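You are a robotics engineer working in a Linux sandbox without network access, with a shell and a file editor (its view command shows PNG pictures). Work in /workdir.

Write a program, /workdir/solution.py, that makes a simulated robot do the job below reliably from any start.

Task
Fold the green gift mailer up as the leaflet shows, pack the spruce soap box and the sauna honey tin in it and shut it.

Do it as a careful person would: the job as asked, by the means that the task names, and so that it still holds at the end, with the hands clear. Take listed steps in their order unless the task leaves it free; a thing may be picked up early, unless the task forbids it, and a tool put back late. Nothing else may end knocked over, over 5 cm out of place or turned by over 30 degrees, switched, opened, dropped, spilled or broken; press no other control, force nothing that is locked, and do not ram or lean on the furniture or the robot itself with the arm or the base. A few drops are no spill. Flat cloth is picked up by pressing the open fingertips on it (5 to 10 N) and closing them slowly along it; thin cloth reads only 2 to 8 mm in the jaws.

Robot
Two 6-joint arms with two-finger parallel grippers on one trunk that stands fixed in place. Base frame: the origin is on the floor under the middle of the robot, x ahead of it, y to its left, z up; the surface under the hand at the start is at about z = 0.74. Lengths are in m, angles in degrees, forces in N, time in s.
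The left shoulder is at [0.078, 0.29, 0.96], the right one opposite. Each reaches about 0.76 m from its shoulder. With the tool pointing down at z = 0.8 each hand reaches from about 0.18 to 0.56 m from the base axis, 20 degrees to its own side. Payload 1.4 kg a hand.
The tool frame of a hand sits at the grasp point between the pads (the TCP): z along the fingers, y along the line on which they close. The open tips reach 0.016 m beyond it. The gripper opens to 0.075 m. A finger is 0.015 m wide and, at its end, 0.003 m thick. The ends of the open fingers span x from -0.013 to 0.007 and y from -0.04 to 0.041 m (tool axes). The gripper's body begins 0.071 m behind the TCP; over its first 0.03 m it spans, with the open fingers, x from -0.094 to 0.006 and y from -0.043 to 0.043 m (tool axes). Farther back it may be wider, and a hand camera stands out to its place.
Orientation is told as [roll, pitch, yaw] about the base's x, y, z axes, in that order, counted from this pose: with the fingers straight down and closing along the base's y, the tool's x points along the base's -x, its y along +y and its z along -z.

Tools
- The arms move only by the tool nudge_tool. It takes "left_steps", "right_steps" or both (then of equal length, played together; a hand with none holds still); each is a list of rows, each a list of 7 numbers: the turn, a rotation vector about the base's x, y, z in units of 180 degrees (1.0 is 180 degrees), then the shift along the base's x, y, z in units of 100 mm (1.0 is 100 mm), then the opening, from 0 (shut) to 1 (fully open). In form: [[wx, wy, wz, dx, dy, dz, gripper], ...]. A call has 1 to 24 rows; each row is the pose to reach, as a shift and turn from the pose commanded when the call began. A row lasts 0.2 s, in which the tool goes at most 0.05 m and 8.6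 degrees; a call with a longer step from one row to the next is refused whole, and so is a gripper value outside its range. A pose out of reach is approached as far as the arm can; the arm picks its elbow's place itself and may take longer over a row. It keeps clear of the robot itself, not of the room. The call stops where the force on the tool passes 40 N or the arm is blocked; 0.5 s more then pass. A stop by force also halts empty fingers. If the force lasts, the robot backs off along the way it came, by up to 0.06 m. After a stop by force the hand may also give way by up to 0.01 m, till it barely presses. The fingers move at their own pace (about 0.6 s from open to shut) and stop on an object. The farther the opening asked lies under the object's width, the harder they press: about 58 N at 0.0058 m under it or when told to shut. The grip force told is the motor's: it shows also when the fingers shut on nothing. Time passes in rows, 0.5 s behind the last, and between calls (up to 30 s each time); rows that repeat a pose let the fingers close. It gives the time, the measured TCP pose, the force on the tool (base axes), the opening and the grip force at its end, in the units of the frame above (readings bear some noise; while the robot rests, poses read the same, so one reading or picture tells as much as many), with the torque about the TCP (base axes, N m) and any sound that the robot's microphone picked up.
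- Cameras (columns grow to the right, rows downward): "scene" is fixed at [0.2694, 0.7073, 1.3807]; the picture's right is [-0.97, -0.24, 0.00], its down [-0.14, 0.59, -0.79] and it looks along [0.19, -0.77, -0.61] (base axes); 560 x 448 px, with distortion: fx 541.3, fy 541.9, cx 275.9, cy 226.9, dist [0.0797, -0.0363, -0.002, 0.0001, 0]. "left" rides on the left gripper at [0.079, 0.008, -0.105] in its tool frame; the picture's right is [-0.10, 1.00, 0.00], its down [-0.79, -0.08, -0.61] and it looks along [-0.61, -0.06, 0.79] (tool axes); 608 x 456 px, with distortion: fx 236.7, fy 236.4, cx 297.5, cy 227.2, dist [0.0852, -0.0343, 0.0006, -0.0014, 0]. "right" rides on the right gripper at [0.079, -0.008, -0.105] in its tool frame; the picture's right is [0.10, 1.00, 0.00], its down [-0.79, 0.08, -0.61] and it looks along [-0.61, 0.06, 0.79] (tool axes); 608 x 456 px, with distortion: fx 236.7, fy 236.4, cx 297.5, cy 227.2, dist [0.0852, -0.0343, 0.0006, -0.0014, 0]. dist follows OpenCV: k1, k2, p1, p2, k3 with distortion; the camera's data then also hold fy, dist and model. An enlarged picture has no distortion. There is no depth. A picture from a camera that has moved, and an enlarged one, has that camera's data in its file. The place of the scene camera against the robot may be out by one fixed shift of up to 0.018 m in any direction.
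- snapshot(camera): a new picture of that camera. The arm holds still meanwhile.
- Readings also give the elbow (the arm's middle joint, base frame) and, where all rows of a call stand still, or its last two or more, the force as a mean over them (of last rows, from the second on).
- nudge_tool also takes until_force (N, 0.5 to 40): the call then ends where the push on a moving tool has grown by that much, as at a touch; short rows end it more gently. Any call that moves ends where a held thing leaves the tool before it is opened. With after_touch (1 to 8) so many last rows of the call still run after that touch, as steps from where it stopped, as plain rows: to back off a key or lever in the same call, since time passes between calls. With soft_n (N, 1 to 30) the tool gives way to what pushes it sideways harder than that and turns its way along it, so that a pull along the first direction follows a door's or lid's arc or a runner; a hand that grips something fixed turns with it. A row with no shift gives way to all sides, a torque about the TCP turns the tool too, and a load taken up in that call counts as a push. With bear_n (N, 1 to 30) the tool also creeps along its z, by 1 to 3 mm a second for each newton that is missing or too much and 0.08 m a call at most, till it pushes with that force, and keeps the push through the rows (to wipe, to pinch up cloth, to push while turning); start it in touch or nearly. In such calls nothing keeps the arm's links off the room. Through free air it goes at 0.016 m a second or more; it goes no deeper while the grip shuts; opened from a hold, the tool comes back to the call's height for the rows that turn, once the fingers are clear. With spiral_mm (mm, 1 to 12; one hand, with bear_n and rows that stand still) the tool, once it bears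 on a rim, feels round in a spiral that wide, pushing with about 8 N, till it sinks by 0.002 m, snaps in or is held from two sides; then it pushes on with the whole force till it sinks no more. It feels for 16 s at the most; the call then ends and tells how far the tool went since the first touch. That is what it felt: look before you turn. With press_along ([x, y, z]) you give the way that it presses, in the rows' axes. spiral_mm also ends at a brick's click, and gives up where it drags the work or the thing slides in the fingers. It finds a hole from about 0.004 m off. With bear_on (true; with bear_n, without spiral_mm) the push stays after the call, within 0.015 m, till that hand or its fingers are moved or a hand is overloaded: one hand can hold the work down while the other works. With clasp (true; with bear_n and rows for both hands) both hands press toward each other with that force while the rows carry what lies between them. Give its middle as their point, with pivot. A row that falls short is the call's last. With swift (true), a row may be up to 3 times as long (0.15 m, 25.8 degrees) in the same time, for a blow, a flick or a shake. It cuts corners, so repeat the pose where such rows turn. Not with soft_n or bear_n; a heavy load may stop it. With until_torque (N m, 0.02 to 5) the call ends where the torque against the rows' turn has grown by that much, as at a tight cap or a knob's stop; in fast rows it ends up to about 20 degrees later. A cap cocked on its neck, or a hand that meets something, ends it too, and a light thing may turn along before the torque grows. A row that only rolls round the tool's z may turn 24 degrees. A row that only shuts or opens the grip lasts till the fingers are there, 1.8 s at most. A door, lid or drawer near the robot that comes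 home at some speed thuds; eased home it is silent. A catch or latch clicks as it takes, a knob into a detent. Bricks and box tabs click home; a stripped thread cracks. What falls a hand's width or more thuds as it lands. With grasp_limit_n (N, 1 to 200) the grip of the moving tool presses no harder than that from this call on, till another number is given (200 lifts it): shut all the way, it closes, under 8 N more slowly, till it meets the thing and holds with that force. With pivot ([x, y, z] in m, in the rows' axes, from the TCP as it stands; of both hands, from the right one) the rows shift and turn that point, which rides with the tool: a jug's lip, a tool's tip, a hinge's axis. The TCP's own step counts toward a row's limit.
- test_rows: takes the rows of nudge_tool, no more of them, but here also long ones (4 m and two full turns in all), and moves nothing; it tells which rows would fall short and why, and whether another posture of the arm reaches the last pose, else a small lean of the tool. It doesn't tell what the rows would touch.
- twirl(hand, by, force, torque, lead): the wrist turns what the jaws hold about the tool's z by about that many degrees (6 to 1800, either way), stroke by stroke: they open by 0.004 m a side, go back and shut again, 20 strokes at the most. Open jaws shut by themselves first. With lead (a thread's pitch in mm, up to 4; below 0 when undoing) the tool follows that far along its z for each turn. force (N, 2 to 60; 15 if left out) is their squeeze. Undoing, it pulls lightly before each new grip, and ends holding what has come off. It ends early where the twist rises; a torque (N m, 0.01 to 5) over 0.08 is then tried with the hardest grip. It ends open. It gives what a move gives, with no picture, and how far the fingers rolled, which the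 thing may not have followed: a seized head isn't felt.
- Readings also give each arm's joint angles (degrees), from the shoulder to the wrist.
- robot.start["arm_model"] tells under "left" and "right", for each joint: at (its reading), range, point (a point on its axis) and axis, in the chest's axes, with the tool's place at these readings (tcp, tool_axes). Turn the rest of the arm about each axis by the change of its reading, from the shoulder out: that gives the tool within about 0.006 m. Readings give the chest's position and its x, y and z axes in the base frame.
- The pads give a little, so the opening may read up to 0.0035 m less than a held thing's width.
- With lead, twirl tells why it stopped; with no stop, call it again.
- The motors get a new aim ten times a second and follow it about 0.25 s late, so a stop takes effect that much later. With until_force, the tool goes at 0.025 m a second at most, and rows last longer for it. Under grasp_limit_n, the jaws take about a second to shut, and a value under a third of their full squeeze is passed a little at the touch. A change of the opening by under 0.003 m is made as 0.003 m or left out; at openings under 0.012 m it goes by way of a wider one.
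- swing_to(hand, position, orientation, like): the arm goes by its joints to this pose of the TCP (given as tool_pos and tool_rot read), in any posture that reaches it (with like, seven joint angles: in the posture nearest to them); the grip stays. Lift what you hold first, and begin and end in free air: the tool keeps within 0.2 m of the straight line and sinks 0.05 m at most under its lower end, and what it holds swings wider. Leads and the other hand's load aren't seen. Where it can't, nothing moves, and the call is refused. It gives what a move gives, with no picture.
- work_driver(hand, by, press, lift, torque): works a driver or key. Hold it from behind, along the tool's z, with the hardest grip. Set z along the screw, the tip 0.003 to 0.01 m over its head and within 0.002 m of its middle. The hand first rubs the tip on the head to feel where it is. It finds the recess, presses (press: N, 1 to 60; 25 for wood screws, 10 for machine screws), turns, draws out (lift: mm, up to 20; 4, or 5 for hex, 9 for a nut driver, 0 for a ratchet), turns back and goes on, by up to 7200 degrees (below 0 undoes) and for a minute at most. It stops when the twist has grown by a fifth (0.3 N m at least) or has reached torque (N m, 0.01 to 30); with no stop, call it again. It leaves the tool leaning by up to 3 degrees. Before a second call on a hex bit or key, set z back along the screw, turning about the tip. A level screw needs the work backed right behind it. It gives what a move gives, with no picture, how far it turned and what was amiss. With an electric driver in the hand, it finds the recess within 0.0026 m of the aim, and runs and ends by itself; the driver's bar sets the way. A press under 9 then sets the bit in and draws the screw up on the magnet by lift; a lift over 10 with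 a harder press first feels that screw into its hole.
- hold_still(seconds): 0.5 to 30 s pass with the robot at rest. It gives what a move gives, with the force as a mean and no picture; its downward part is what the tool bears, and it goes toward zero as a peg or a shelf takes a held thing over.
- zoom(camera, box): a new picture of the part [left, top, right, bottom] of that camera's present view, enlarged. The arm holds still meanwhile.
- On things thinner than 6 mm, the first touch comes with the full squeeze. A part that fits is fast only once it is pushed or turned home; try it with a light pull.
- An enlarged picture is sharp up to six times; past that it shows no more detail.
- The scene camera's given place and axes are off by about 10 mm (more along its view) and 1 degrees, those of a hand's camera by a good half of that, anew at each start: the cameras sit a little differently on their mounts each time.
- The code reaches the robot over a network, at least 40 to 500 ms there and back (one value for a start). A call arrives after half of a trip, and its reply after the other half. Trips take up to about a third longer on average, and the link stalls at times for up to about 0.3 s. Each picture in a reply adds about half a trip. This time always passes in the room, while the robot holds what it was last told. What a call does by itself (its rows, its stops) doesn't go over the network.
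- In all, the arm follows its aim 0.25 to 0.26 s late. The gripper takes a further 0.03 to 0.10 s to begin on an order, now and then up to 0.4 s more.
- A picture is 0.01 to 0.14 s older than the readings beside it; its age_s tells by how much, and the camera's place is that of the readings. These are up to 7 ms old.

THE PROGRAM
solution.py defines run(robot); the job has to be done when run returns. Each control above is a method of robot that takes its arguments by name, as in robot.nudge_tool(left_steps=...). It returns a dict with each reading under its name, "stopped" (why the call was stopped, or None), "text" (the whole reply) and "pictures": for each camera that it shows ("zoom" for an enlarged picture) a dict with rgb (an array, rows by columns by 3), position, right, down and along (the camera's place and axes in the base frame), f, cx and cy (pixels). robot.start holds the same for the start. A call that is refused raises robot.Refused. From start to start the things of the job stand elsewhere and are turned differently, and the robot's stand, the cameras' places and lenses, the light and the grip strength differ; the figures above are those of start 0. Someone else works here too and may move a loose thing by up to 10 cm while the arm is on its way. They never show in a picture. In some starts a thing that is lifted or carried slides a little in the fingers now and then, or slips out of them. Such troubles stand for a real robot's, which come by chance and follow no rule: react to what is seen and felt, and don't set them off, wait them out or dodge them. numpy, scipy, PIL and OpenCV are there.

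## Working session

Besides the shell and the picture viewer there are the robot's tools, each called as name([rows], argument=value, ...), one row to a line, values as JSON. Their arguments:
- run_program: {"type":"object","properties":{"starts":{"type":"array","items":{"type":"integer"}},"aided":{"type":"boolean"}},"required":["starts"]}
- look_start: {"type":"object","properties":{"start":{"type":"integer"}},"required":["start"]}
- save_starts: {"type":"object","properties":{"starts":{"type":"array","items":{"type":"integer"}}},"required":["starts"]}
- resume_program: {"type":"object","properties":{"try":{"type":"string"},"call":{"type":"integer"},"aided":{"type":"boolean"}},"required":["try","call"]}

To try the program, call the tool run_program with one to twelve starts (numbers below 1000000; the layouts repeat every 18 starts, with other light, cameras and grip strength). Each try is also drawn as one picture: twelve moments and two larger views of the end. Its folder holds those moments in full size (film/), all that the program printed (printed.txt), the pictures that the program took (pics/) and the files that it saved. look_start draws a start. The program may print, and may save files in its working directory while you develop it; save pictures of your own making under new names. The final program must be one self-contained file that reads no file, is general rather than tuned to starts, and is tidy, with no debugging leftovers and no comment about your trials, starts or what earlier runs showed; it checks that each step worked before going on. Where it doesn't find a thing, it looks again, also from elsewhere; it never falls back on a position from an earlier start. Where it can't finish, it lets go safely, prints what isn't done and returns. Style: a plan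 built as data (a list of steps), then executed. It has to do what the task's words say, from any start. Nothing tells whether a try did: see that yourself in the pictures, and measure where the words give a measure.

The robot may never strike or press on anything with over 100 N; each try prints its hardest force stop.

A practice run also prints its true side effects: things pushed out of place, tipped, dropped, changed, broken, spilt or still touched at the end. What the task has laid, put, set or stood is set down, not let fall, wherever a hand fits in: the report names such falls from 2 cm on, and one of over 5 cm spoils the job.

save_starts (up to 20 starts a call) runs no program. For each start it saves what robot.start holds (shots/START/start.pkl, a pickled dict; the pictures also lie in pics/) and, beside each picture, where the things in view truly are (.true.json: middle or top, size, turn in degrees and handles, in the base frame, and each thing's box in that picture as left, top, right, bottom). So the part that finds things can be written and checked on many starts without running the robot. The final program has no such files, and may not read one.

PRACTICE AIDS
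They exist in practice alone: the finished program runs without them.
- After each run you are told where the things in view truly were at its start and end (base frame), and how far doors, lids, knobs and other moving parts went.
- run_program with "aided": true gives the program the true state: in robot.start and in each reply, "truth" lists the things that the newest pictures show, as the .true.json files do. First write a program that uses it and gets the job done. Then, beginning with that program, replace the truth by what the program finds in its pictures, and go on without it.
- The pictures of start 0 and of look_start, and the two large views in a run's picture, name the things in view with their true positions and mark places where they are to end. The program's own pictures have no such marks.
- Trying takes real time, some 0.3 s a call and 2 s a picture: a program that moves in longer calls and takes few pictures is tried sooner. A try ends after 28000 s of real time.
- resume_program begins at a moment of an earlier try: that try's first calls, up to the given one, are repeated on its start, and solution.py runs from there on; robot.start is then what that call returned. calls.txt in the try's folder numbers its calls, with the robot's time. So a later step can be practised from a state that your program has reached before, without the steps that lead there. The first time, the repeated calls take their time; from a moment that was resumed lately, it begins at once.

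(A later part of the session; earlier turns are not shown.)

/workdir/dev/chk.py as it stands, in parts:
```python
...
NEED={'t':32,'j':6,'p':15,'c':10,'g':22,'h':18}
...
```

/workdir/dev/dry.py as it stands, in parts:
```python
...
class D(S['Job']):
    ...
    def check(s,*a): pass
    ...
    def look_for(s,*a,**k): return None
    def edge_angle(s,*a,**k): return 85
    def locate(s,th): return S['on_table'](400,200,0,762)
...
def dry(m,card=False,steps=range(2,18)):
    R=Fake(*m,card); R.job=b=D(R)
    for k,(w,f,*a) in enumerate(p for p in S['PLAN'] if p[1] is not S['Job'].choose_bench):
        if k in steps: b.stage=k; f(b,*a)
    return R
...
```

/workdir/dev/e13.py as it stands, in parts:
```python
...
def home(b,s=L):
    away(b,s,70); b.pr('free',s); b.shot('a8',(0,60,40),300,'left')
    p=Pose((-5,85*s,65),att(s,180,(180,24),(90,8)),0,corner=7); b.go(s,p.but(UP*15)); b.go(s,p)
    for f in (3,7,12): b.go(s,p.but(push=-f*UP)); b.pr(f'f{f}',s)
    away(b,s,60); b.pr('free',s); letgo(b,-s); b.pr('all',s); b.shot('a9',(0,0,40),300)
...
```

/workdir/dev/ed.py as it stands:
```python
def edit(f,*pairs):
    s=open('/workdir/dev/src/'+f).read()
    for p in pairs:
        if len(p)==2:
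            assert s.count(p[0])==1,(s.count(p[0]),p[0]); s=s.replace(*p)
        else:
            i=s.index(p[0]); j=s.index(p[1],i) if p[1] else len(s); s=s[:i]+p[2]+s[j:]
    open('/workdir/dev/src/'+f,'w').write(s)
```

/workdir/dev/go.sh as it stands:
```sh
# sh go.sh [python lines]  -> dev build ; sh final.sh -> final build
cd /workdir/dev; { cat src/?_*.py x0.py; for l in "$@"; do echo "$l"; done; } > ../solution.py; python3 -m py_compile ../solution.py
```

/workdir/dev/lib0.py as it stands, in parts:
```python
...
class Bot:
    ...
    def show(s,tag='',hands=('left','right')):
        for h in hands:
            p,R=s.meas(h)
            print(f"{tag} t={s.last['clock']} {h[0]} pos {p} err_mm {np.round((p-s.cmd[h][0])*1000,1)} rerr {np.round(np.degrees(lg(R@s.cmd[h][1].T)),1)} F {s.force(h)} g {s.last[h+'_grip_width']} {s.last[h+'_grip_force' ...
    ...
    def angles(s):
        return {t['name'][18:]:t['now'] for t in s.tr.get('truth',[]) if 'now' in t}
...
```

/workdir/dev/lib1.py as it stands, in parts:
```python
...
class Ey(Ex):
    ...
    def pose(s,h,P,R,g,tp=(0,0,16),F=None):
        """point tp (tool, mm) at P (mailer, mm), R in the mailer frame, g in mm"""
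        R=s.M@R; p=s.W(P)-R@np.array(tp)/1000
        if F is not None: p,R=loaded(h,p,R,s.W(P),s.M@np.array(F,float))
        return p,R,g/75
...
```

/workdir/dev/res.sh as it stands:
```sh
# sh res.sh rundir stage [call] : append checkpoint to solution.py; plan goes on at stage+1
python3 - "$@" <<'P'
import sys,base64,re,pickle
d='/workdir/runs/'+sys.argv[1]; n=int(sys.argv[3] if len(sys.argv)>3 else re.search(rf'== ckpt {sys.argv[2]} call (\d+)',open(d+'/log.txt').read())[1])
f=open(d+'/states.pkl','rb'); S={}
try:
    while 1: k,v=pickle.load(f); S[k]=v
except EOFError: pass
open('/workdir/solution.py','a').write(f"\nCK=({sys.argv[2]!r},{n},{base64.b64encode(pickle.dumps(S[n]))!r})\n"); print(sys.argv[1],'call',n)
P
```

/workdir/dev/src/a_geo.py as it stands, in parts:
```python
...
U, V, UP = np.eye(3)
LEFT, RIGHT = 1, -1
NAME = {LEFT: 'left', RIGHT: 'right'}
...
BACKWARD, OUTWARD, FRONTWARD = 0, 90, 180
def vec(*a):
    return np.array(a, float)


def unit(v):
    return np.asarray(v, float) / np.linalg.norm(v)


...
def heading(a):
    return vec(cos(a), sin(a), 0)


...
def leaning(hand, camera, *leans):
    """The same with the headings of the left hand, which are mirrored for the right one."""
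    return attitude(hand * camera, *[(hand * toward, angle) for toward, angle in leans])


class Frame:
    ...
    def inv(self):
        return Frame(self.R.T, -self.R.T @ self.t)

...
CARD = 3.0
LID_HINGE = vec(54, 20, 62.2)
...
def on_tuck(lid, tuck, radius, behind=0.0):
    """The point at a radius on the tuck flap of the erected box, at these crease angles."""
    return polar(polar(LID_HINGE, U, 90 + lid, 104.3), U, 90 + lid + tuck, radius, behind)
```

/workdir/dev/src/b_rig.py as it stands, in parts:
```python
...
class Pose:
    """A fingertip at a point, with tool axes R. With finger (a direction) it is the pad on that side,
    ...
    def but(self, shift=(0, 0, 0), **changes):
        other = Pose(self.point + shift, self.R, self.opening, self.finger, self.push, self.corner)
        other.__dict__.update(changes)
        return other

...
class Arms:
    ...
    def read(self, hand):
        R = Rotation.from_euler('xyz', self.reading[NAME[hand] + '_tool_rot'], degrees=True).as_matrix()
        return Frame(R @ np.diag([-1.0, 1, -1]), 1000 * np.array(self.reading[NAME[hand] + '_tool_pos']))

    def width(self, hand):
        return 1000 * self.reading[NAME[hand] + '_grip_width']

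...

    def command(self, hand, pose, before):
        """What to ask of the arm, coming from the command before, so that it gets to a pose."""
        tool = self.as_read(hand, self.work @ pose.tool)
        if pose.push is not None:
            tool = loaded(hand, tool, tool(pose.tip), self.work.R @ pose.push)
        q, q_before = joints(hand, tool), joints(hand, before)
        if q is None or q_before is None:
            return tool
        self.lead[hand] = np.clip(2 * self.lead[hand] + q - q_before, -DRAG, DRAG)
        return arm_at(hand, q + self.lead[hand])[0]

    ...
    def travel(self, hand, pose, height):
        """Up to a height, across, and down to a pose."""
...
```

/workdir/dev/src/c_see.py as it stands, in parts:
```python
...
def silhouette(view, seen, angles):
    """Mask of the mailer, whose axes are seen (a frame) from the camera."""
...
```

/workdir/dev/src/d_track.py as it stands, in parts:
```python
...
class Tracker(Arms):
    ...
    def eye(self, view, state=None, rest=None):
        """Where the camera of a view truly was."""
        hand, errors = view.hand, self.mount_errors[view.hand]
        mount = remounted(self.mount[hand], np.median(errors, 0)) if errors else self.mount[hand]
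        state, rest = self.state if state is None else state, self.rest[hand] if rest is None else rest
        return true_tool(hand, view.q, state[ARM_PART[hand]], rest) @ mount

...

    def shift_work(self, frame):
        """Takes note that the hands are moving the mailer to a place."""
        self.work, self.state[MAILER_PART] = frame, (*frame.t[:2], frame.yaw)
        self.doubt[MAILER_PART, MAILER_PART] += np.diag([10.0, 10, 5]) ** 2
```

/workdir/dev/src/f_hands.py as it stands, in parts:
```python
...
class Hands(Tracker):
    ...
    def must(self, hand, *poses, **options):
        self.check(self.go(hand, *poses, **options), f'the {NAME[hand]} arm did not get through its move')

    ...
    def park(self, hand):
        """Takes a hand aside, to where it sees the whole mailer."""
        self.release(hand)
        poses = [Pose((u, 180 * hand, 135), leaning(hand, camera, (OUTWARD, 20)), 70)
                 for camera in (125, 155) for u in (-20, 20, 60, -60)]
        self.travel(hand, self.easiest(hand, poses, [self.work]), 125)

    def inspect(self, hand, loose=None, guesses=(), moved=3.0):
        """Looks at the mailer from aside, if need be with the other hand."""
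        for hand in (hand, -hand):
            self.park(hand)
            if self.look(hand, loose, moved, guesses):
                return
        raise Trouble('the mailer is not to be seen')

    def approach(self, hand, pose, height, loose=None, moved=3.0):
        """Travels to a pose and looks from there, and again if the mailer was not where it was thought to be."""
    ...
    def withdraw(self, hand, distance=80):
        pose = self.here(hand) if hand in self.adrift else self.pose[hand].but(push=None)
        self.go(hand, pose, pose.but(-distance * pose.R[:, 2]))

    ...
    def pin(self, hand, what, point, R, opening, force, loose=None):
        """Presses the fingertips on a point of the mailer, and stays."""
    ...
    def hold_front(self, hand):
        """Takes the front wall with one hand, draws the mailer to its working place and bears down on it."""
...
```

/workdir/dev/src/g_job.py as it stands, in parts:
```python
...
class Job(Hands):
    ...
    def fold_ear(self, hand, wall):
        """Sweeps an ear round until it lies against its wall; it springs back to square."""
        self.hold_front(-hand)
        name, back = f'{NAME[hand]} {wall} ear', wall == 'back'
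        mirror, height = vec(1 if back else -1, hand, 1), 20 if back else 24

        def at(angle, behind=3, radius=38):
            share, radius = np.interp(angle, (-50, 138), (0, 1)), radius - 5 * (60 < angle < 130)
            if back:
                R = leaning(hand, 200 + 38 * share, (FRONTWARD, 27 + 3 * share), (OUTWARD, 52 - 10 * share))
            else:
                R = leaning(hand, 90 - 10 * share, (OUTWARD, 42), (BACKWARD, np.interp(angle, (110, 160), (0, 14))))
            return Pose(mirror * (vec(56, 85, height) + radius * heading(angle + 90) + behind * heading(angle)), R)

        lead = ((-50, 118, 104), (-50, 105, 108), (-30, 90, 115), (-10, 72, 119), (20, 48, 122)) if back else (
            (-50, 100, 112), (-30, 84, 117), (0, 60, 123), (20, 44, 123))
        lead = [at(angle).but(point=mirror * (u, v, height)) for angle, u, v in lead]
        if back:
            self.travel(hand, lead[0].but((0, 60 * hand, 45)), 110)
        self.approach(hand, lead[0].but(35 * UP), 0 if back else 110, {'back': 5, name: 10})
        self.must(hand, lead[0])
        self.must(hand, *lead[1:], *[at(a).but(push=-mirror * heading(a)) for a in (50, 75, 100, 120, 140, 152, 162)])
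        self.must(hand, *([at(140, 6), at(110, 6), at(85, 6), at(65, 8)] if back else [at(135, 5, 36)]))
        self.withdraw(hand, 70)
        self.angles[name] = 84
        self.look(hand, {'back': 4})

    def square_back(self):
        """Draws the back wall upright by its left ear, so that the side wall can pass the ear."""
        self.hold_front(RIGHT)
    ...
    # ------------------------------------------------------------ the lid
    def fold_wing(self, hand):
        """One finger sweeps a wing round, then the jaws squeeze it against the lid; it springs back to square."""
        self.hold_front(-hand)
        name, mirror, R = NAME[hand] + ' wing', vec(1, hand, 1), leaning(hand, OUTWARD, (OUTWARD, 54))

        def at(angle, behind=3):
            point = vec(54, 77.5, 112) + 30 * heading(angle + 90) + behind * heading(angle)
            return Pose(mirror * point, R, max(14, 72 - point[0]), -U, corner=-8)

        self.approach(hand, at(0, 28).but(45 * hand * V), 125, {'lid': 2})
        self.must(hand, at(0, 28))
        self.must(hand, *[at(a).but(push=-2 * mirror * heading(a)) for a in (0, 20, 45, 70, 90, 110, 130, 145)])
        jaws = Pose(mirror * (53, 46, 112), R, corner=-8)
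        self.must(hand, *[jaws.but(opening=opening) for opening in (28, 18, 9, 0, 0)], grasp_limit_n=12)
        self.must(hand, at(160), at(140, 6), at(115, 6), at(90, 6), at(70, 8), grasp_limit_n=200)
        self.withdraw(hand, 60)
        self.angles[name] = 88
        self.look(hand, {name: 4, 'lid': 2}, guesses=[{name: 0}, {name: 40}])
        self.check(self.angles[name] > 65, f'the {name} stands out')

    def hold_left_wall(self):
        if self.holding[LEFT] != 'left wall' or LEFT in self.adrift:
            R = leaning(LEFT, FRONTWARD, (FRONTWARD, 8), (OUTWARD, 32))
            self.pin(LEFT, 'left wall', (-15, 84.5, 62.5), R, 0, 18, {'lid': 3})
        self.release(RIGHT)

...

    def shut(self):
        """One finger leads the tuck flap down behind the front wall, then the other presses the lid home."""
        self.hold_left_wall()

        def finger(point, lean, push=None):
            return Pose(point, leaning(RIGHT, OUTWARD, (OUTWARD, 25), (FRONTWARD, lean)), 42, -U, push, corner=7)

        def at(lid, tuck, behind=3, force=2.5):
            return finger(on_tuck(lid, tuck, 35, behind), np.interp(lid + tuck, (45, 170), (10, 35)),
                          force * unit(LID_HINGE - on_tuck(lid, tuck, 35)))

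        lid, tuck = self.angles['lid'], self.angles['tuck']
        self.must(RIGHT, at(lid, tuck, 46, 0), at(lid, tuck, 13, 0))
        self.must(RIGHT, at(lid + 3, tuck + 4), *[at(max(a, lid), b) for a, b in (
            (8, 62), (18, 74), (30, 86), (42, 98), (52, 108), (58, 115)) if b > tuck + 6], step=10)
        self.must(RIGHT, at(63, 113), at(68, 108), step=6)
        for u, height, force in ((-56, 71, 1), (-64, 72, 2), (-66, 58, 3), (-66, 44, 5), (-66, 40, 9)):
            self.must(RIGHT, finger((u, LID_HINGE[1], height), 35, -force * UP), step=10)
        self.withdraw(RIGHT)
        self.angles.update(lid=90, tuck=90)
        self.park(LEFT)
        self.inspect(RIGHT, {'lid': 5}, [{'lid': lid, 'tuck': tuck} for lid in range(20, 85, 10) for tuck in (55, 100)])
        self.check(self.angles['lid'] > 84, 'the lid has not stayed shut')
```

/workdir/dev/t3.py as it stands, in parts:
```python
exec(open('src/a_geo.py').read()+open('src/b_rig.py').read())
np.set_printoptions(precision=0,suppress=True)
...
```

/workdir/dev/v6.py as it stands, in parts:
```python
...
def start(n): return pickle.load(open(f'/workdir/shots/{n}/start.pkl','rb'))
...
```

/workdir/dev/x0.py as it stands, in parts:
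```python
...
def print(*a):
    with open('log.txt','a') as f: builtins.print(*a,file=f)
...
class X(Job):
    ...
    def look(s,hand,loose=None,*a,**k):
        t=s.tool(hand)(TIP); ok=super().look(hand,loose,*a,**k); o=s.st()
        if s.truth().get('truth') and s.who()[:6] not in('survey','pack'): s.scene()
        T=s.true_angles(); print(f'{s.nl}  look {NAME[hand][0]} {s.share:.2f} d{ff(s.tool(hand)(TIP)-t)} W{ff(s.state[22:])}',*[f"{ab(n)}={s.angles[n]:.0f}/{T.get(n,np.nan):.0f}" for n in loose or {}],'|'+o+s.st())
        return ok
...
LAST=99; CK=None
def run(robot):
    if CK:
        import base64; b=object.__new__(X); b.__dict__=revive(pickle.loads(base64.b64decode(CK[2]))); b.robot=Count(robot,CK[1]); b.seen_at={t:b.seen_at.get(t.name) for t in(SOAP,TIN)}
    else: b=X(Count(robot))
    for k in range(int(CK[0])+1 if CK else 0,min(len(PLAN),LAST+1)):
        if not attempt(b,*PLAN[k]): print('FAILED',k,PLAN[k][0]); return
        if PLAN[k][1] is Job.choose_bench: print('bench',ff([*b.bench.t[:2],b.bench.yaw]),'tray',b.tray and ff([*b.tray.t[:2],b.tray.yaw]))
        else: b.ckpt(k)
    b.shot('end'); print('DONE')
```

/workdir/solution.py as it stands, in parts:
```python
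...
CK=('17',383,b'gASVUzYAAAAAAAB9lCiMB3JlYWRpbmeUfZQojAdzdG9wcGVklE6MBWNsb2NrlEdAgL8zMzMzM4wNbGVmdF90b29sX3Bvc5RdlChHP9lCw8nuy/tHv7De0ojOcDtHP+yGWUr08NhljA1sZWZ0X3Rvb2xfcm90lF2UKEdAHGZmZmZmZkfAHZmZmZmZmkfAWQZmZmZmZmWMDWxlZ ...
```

```bash
cd /workdir/dev; python3 - <<'E'
from ed import edit
edit('d_track.py',("    def shift_work(self, frame):",'''    def stands_out(self, name, *others):
        """Whether the last picture shows green beyond the mailer, where a flap would be at one of these angles."""
        seen = self.eye(self.view).inv @ self.work
        beyond = cv2.dilate(silhouette(self.view, seen, self.angles), np.ones((13, 13))) == 0
        patches = [self.view.greenness[beyond & (silhouette(self.view, seen, {**self.angles, name: angle}) > 0)]
                   for angle in others]
        return any(len(patch) > 100 and np.mean(patch > 0.13) > 0.7 for patch in patches)

    def shift_work(self, frame):'''))
edit('b_rig.py',("    def command(self, hand, pose, before):",'''    def miss(self, hand):
        """How far the fingertip is from its point; under load it gives way by more than the readings show."""
        tip = self.pose[hand].tip
        lag = self.work.R.T @ (self.aim[hand](tip) - self.read(hand)(tip))
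        return self.pose[hand].point - self.tip(hand) + 0.4 * lag

    def command(self, hand, pose, before):'''))
edit('g_job.py',("""        self.look(hand, {'back': 4})

    def square_back""","""        self.look(hand, {'back': 4})
        self.check(not self.stands_out(name, -42, -20, 0), f'the {name} stands out')

    def square_back"""),
("    def fold_wing(self, hand):","    def hold_left_wall",'''    def fold_wing(self, hand):
        """One finger sweeps a wing round, then the jaws squeeze it against the lid; it springs back to square."""
        self.hold_front(-hand)
        name, mirror, R = NAME[hand] + ' wing', vec(1, hand, 1), leaning(hand, OUTWARD, (OUTWARD, 54))

        def at(angle, radius=36, behind=3, force=0):
            point = vec(54, 77.5, 113) + radius * heading(angle + 90) + behind * heading(angle)
            return Pose(mirror * point, R, 52, -U, -force * mirror * heading(angle), corner=-8)

        self.approach(hand, at(0, behind=28).but(45 * hand * V), 125, {'lid': 2})
        self.must(hand, at(0, behind=28))
        self.must(hand, *[at(a, force=2.5) for a in (0, 25, 50, 68)], step=10)
        shift = U * np.clip(self.miss(hand)[0], -12, 0)
        self.must(hand, *[at(a, r, force=2.5).but(shift) for a, r in ((70, 36), (90, 35), (110, 33), (130, 31))],
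                  at(145, 30, force=2), step=10)
        jaws = Pose(mirror * (53, 47, 113), R, corner=-8)
        self.must(hand, *[jaws.but(opening=opening) for opening in (30, 18, 9, 0, 0)], grasp_limit_n=12)
        layers = self.width(hand) / CARD
        self.must(hand, at(165, 31).but(opening=30), *[at(a, 32, 6) for a in (140, 115, 90, 65)], grasp_limit_n=200)
        self.withdraw(hand, 60)
        self.check(1.5 < layers < 4, f'the {name} has not come round to the lid')
        self.angles[name] = 90

'''),
("self.pin(LEFT, 'left wall', (-15, 84.5, 62.5), R, 0, 18, {'lid': 3})","self.pin(LEFT, 'left wall', (-15, 84.5, 62.5), R, 0, 24, {'lid': 3})"),
("    def shut(self):",None,'''    def open_lid(self):
        """Lifts a lid that has sprung half open back to upright, by a finger under its tuck flap."""
        self.hold_left_wall()
        R = leaning(RIGHT, OUTWARD, (OUTWARD, 35), (FRONTWARD, 35))
        lid, tuck = self.angles['lid'], self.angles['tuck']
        poses = [Pose(on_tuck(a, tuck, 36, -8) * (1, 0, 1) - 45 * V, R) for a in np.linspace(lid + 8, -45, 9)]
        self.check(self.travel(RIGHT, poses[0].but((-45, -60, 20)), 150), 'the lid is out of reach')
        self.must(RIGHT, poses[0].but(-45 * U), *poses, *poses[-2:2:-1], step=20)
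        self.angles.update(lid=0)
        self.inspect(RIGHT, {'lid': 8, 'tuck': 8}, [{'lid': lid} for lid in range(10, 50, 10)])

    def shut(self):
        """One finger leads the tuck flap down behind the front wall, then the other presses the lid home."""
        self.hold_left_wall()

        def finger(point, lean, opening, push):
            return Pose(point, leaning(RIGHT, OUTWARD, (OUTWARD, 25), (FRONTWARD, lean)), opening, -U, push, corner=7)

        def at(lid, tuck, behind=3, force=2.5):
            return finger(on_tuck(lid, tuck, 35, behind), np.interp(lid + tuck, (45, 170), (10, 35)), 52,
                          force * unit(LID_HINGE - on_tuck(lid, tuck, 35)))

        lid, tuck = self.angles['lid'], self.angles['tuck']
        self.must(RIGHT, at(lid, tuck, 46, 0), at(lid, tuck, 13, 0))
        self.must(RIGHT, at(lid + 3, tuck + 4), *[at(*both) for both in ((8, 64), (16, 78), (25, 92), (34, 106))], step=10)
        shift = np.zeros(3)
        for both in ((42, 116), (50, 120)):
            shift += np.clip(0.7 * self.miss(RIGHT), -8, 8) * (1, 0, 1)
            self.must(RIGHT, at(*both).but(shift), step=10)
        self.must(RIGHT, *[at(*both).but(shift) for both in ((58, 119), (64, 115), (69, 109))], step=6)
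        for u, height, force in ((-56, 71, 1), (-64, 72, 2), (-66, 58, 3), (-66, 44, 5), (-66, 40, 9)):
            self.must(RIGHT, finger((u, LID_HINGE[1], height), 35, 42, -force * UP), step=10)
        self.withdraw(RIGHT)
        self.angles.update(lid=90, tuck=90)
        self.park(LEFT)
        self.inspect(RIGHT, {'lid': 5}, [{'lid': lid, 'tuck': tuck} for lid in range(20, 85, 10) for tuck in (55, 100)])
        self.check(self.angles['lid'] > 84, 'the lid has not stayed shut')
'''))
E
python3 dry.py 400 -98 -9 0 card | grep -E "^(14|15|16|17) "; python3 dry.py 396 -190 -9 0 | grep -E "^(14|15|16|17) "
cat > earchk.py <<'E'
import glob,pickle,re,sys,numpy as np,cv2
S={}; exec(''.join(open(f).read() for f in sorted(glob.glob('src/?_*.py')))+open('x0.py').read(),S)
for d in sorted(glob.glob('../runs/075_*')):
    f=open(d+'/states.pkl','rb'); ST={}
    try:
        while 1: k,v=pickle.load(f); ST[k]=v
    except EOFError: pass
    for m in re.finditer(r'== ckpt \d+ call (\d+) \S+ turn the (\w+ \w+ ear)',open(d+'/log.txt').read()):
        n=int(m[1]); b=object.__new__(S['Job']); b.__dict__=S['revive'](ST[n]); h,p,*_=pickle.load(open(f'{d}/look{n-1:03d}.pkl','rb'))
        v=b.view=S['View'](p); v.hand=h; q=S['joints'](h,v.camera@b.mount[h].inv); v.q=q+S['sag'](h,q)
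        seen=b.eye(v).inv@b.work; bey=cv2.dilate(S['silhouette'](v,seen,b.angles),np.ones((13,13)))==0
        ps=[v.greenness[bey&(S['silhouette'](v,seen,{**b.angles,m[2]:a})>0)] for a in(-42,-20,0)]
        print(d[-8:],m[2],[(len(p),round(float(np.mean(p>.13)),2) if len(p) else 0) for p in ps])
E
python3 earchk.py
```

```text
5_start0 right back ear [(1899, 0.0), (2112, 0.0), (1906, 0.0)]
5_start0 right front ear [(4190, 0.0), (3350, 0.0), (1354, 0.0)]
5_start0 left back ear [(2168, 0.0), (2466, 0.0), (2376, 0.0)]
5_start0 left front ear [(4901, 0.0), (3996, 0.0), (1669, 0.0)]
5_start1 right back ear [(1732, 0.0), (1952, 0.0), (1782, 0.0)]
5_start1 right front ear [(3841, 0.0), (2951, 0.0), (1050, 0.0)]
5_start1 left back ear [(2062, 0.0), (2303, 0.0), (2142, 0.0)]
5_start1 left front ear [(4339, 0.0), (3463, 0.0), (1426, 0.0)]
_start12 right back ear [(1870, 0.0), (2082, 0.0), (1889, 0.0)]
_start12 right front ear [(3889, 0.0), (3022, 0.0), (1112, 0.0)]
_start12 left back ear [(2228, 0.0), (2514, 0.0), (2370, 0.0)]
_start12 left front ear [(5372, 0.0), (4515, 0.0), (2128, 0.0)]
5_start8 right back ear [(1860, 0.0), (2092, 0.0), (1937, 0.0)]
5_start8 right front ear [(4314, 0.0), (3496, 0.0), (1530, 0.0)]
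5_start8 left back ear [(1956, 0.0), (2199, 0.0), (2080, 0.0)]
5_start8 left front ear [(4516, 0.0), (3706, 0.0), (1643, 0.0)]Traceback (most recent call last):
  File "/workdir/dev/dry.py", line 51, in <module>
    R=dry(list(map(float,sys.argv[1:4])),len(sys.argv)>5); lim=float(sys.argv[4]) if len(sys.argv)>4 else 0
  File "/workdir/dev/dry.py", line 48, in dry
    if k in steps: b.stage=k; f(b,*a)
                              ~^^^^^^
  File "<string>", line 1124, in fold_ear
  File "<string>", line 671, in stands_out
AttributeError: 'D' object has no attribute 'view'
Traceback (most recent call last):
  File "/workdir/dev/dry.py", line 51, in <module>
    R=dry(list(map(float,sys.argv[1:4])),len(sys.argv)>5); lim=float(sys.argv[4]) if len(sys.argv)>4 else 0
  File "/workdir/dev/dry.py", line 48, in dry
    if k in steps: b.stage=k; f(b,*a)
                              ~^^^^^^
  File "<string>", line 1124, in fold_ear
  File "<string>", line 671, in stands_out
AttributeError: 'D' object has no attribute 'view'
```

```bash
cd /workdir/dev; sed -i 's/    def edge_angle(s,\*a,\*\*k): return 85/    def stands_out(s,*a): return False/' dry.py; python3 - <<'E'
from ed import edit
edit('g_job.py',('''then the other presses the lid home."""
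        self.hold_left_wall()
''','''then the other presses the lid home."""
        if self.angles['lid'] > 25:
            self.open_lid()
        self.hold_left_wall()
'''))
s=open('x0.py').read(); s=s.replace("def run(robot):\n    if CK:","def run(robot):\n    global CK\n    if robot.start['clock']<1: CK=None\n    if CK:"); open('x0.py','w').write(s)
E
python3 dry.py 400 -98 -9 0 card | grep -E "^(14|15|16|17) "; echo; python3 dry.py 396 -190 -9 0 | grep -E "^(14|15|16|17) "; cat > dry2.py <<'E'
exec(open('dry.py').read().split("if __name__")[0])
for m in ((405,-98,-5),(400,-190,-9),(430,-95,5)):
    R=dry(m,True); b=R.job; R.seen={}; b.angles.update(lid=50,tuck=52); b.stage=18; b.shut()
    for k,o in R.seen.items():
        t=' '.join(f'{n}={v:.0f}' for n,v in o.items() if v<NEED[n[0]])
        if t and 'open' in k[1]: print(m,*k,t)
E
python3 dry2.py
```

```text
14 take_front:874<hold_front:883<fold_wing:1334 cL:front=0
14 hold_front:890<fold_wing:1334 cL:front=-0
14 approach:822<fold_wing:1341 cL:front=-0
14 fold_wing:1342 cL:front=-0
14 fold_wing:1343 cL:front=-0 cR:right wing=4
14 fold_wing:1345 cL:front=-0
14 fold_wing:1348 cL:front=-0 cR:lid=2 cR:right wing=-1
14 fold_wing:1350 cL:front=-0 cR:tuck=9
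14 withdraw:832<fold_wing:1351 cL:front=-0
15 release:837<park:805<take_front:869 cL:front=-0 cL:left inner=10
15 withdraw:832<release:839<park:805 cL:left top=10
15 take_front:873<hold_front:883<fold_wing:1334 cR:right wing=8 cR:right inner=8
15 take_front:874<hold_front:883<fold_wing:1334 cR:right inner=9 cR:front=-1
15 hold_front:890<fold_wing:1334 cR:front=-1
15 approach:822<fold_wing:1341 cR:front=-1
15 fold_wing:1342 cR:front=-1
15 fold_wing:1343 cL:left wing=5 cR:front=-1
15 fold_wing:1345 cR:front=-1
15 fold_wing:1348 cL:lid=2 cR:front=-1 cL:left wing=-1
15 fold_wing:1350 cL:tuck=9 cR:front=-1
15 withdraw:832<fold_wing:1351 cR:front=-1
16 approach:822<pin:846<hold_left_wall:1358 cR:front=-1
16 settle:790<pin:848<hold_left_wall:1358 cR:front=-1
16 settle:796<pin:848<hold_left_wall:1358 cR:front=-1
16 pin:849<hold_left_wall:1358<bend_tuck:1363 cR:front=-1
16 pin:854<hold_left_wall:1358<bend_tuck:1363 cR:front=-1
16 release:837<hold_left_wall:1359<bend_tuck:1363 cR:front=-1 cR:right inner=8
16 withdraw:832<release:839<hold_left_wall:1359 cR:right inner=8 cR:right wing=10
16 bend_tuck:1372 cR:tuck=-1
16 bend_tuck:1374 cR:tuck=2 hh=15
17 shut:1408 cR:tuck=-0

14 approach:822<fold_wing:1341 jR=1 jload=2
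14 withdraw:832<fold_wing:1351 jR=1
15 release:837<park:805<take_front:869 jR=1
15 withdraw:832<release:839<park:805 jR=1
15 park:808<take_front:869<hold_front:883 jR=1
15 approach:822<take_front:872<hold_front:883 jR=-0
16 bend_tuck:1374 hh=16
(405, -98, -5) 18 nudge_tool:34<open_lid:1388<shut:1396 jR=5
(405, -98, -5) 18 nudge_tool:34<open_lid:1389<shut:1396 jR=5 cR:tuck=3
(400, -190, -9) 18 nudge_tool:34<open_lid:1389<shut:1396 jR=0 cR:tuck=3
(430, -95, 5) 18 nudge_tool:34<open_lid:1389<shut:1396 cR:tuck=3
```

```bash
cd /workdir/dev; grep -n -E "^49[4-9]" ../runs/076_start0/log.txt | cut -c1-100; sh go.sh; sh res.sh 076_start0 20 498
```

```text
99:496 let_go<let_go l -18,180,134 e-2,2,1 F1,0,1 g75/0.1 |
100:497 withdraw<let_go l -14,193,170 e-1,2,-1 F0,0,-1 g75/0.1 |
101:498 let_go<let_go r -47,-182,135 e4,0,-1 F-3,0,0 g74/0.0 |
102:499 withdraw<let_go r -46,-197,172 e6,0,-2 F1,0,-1 g74/0.2 |
076_start0 call 498
```

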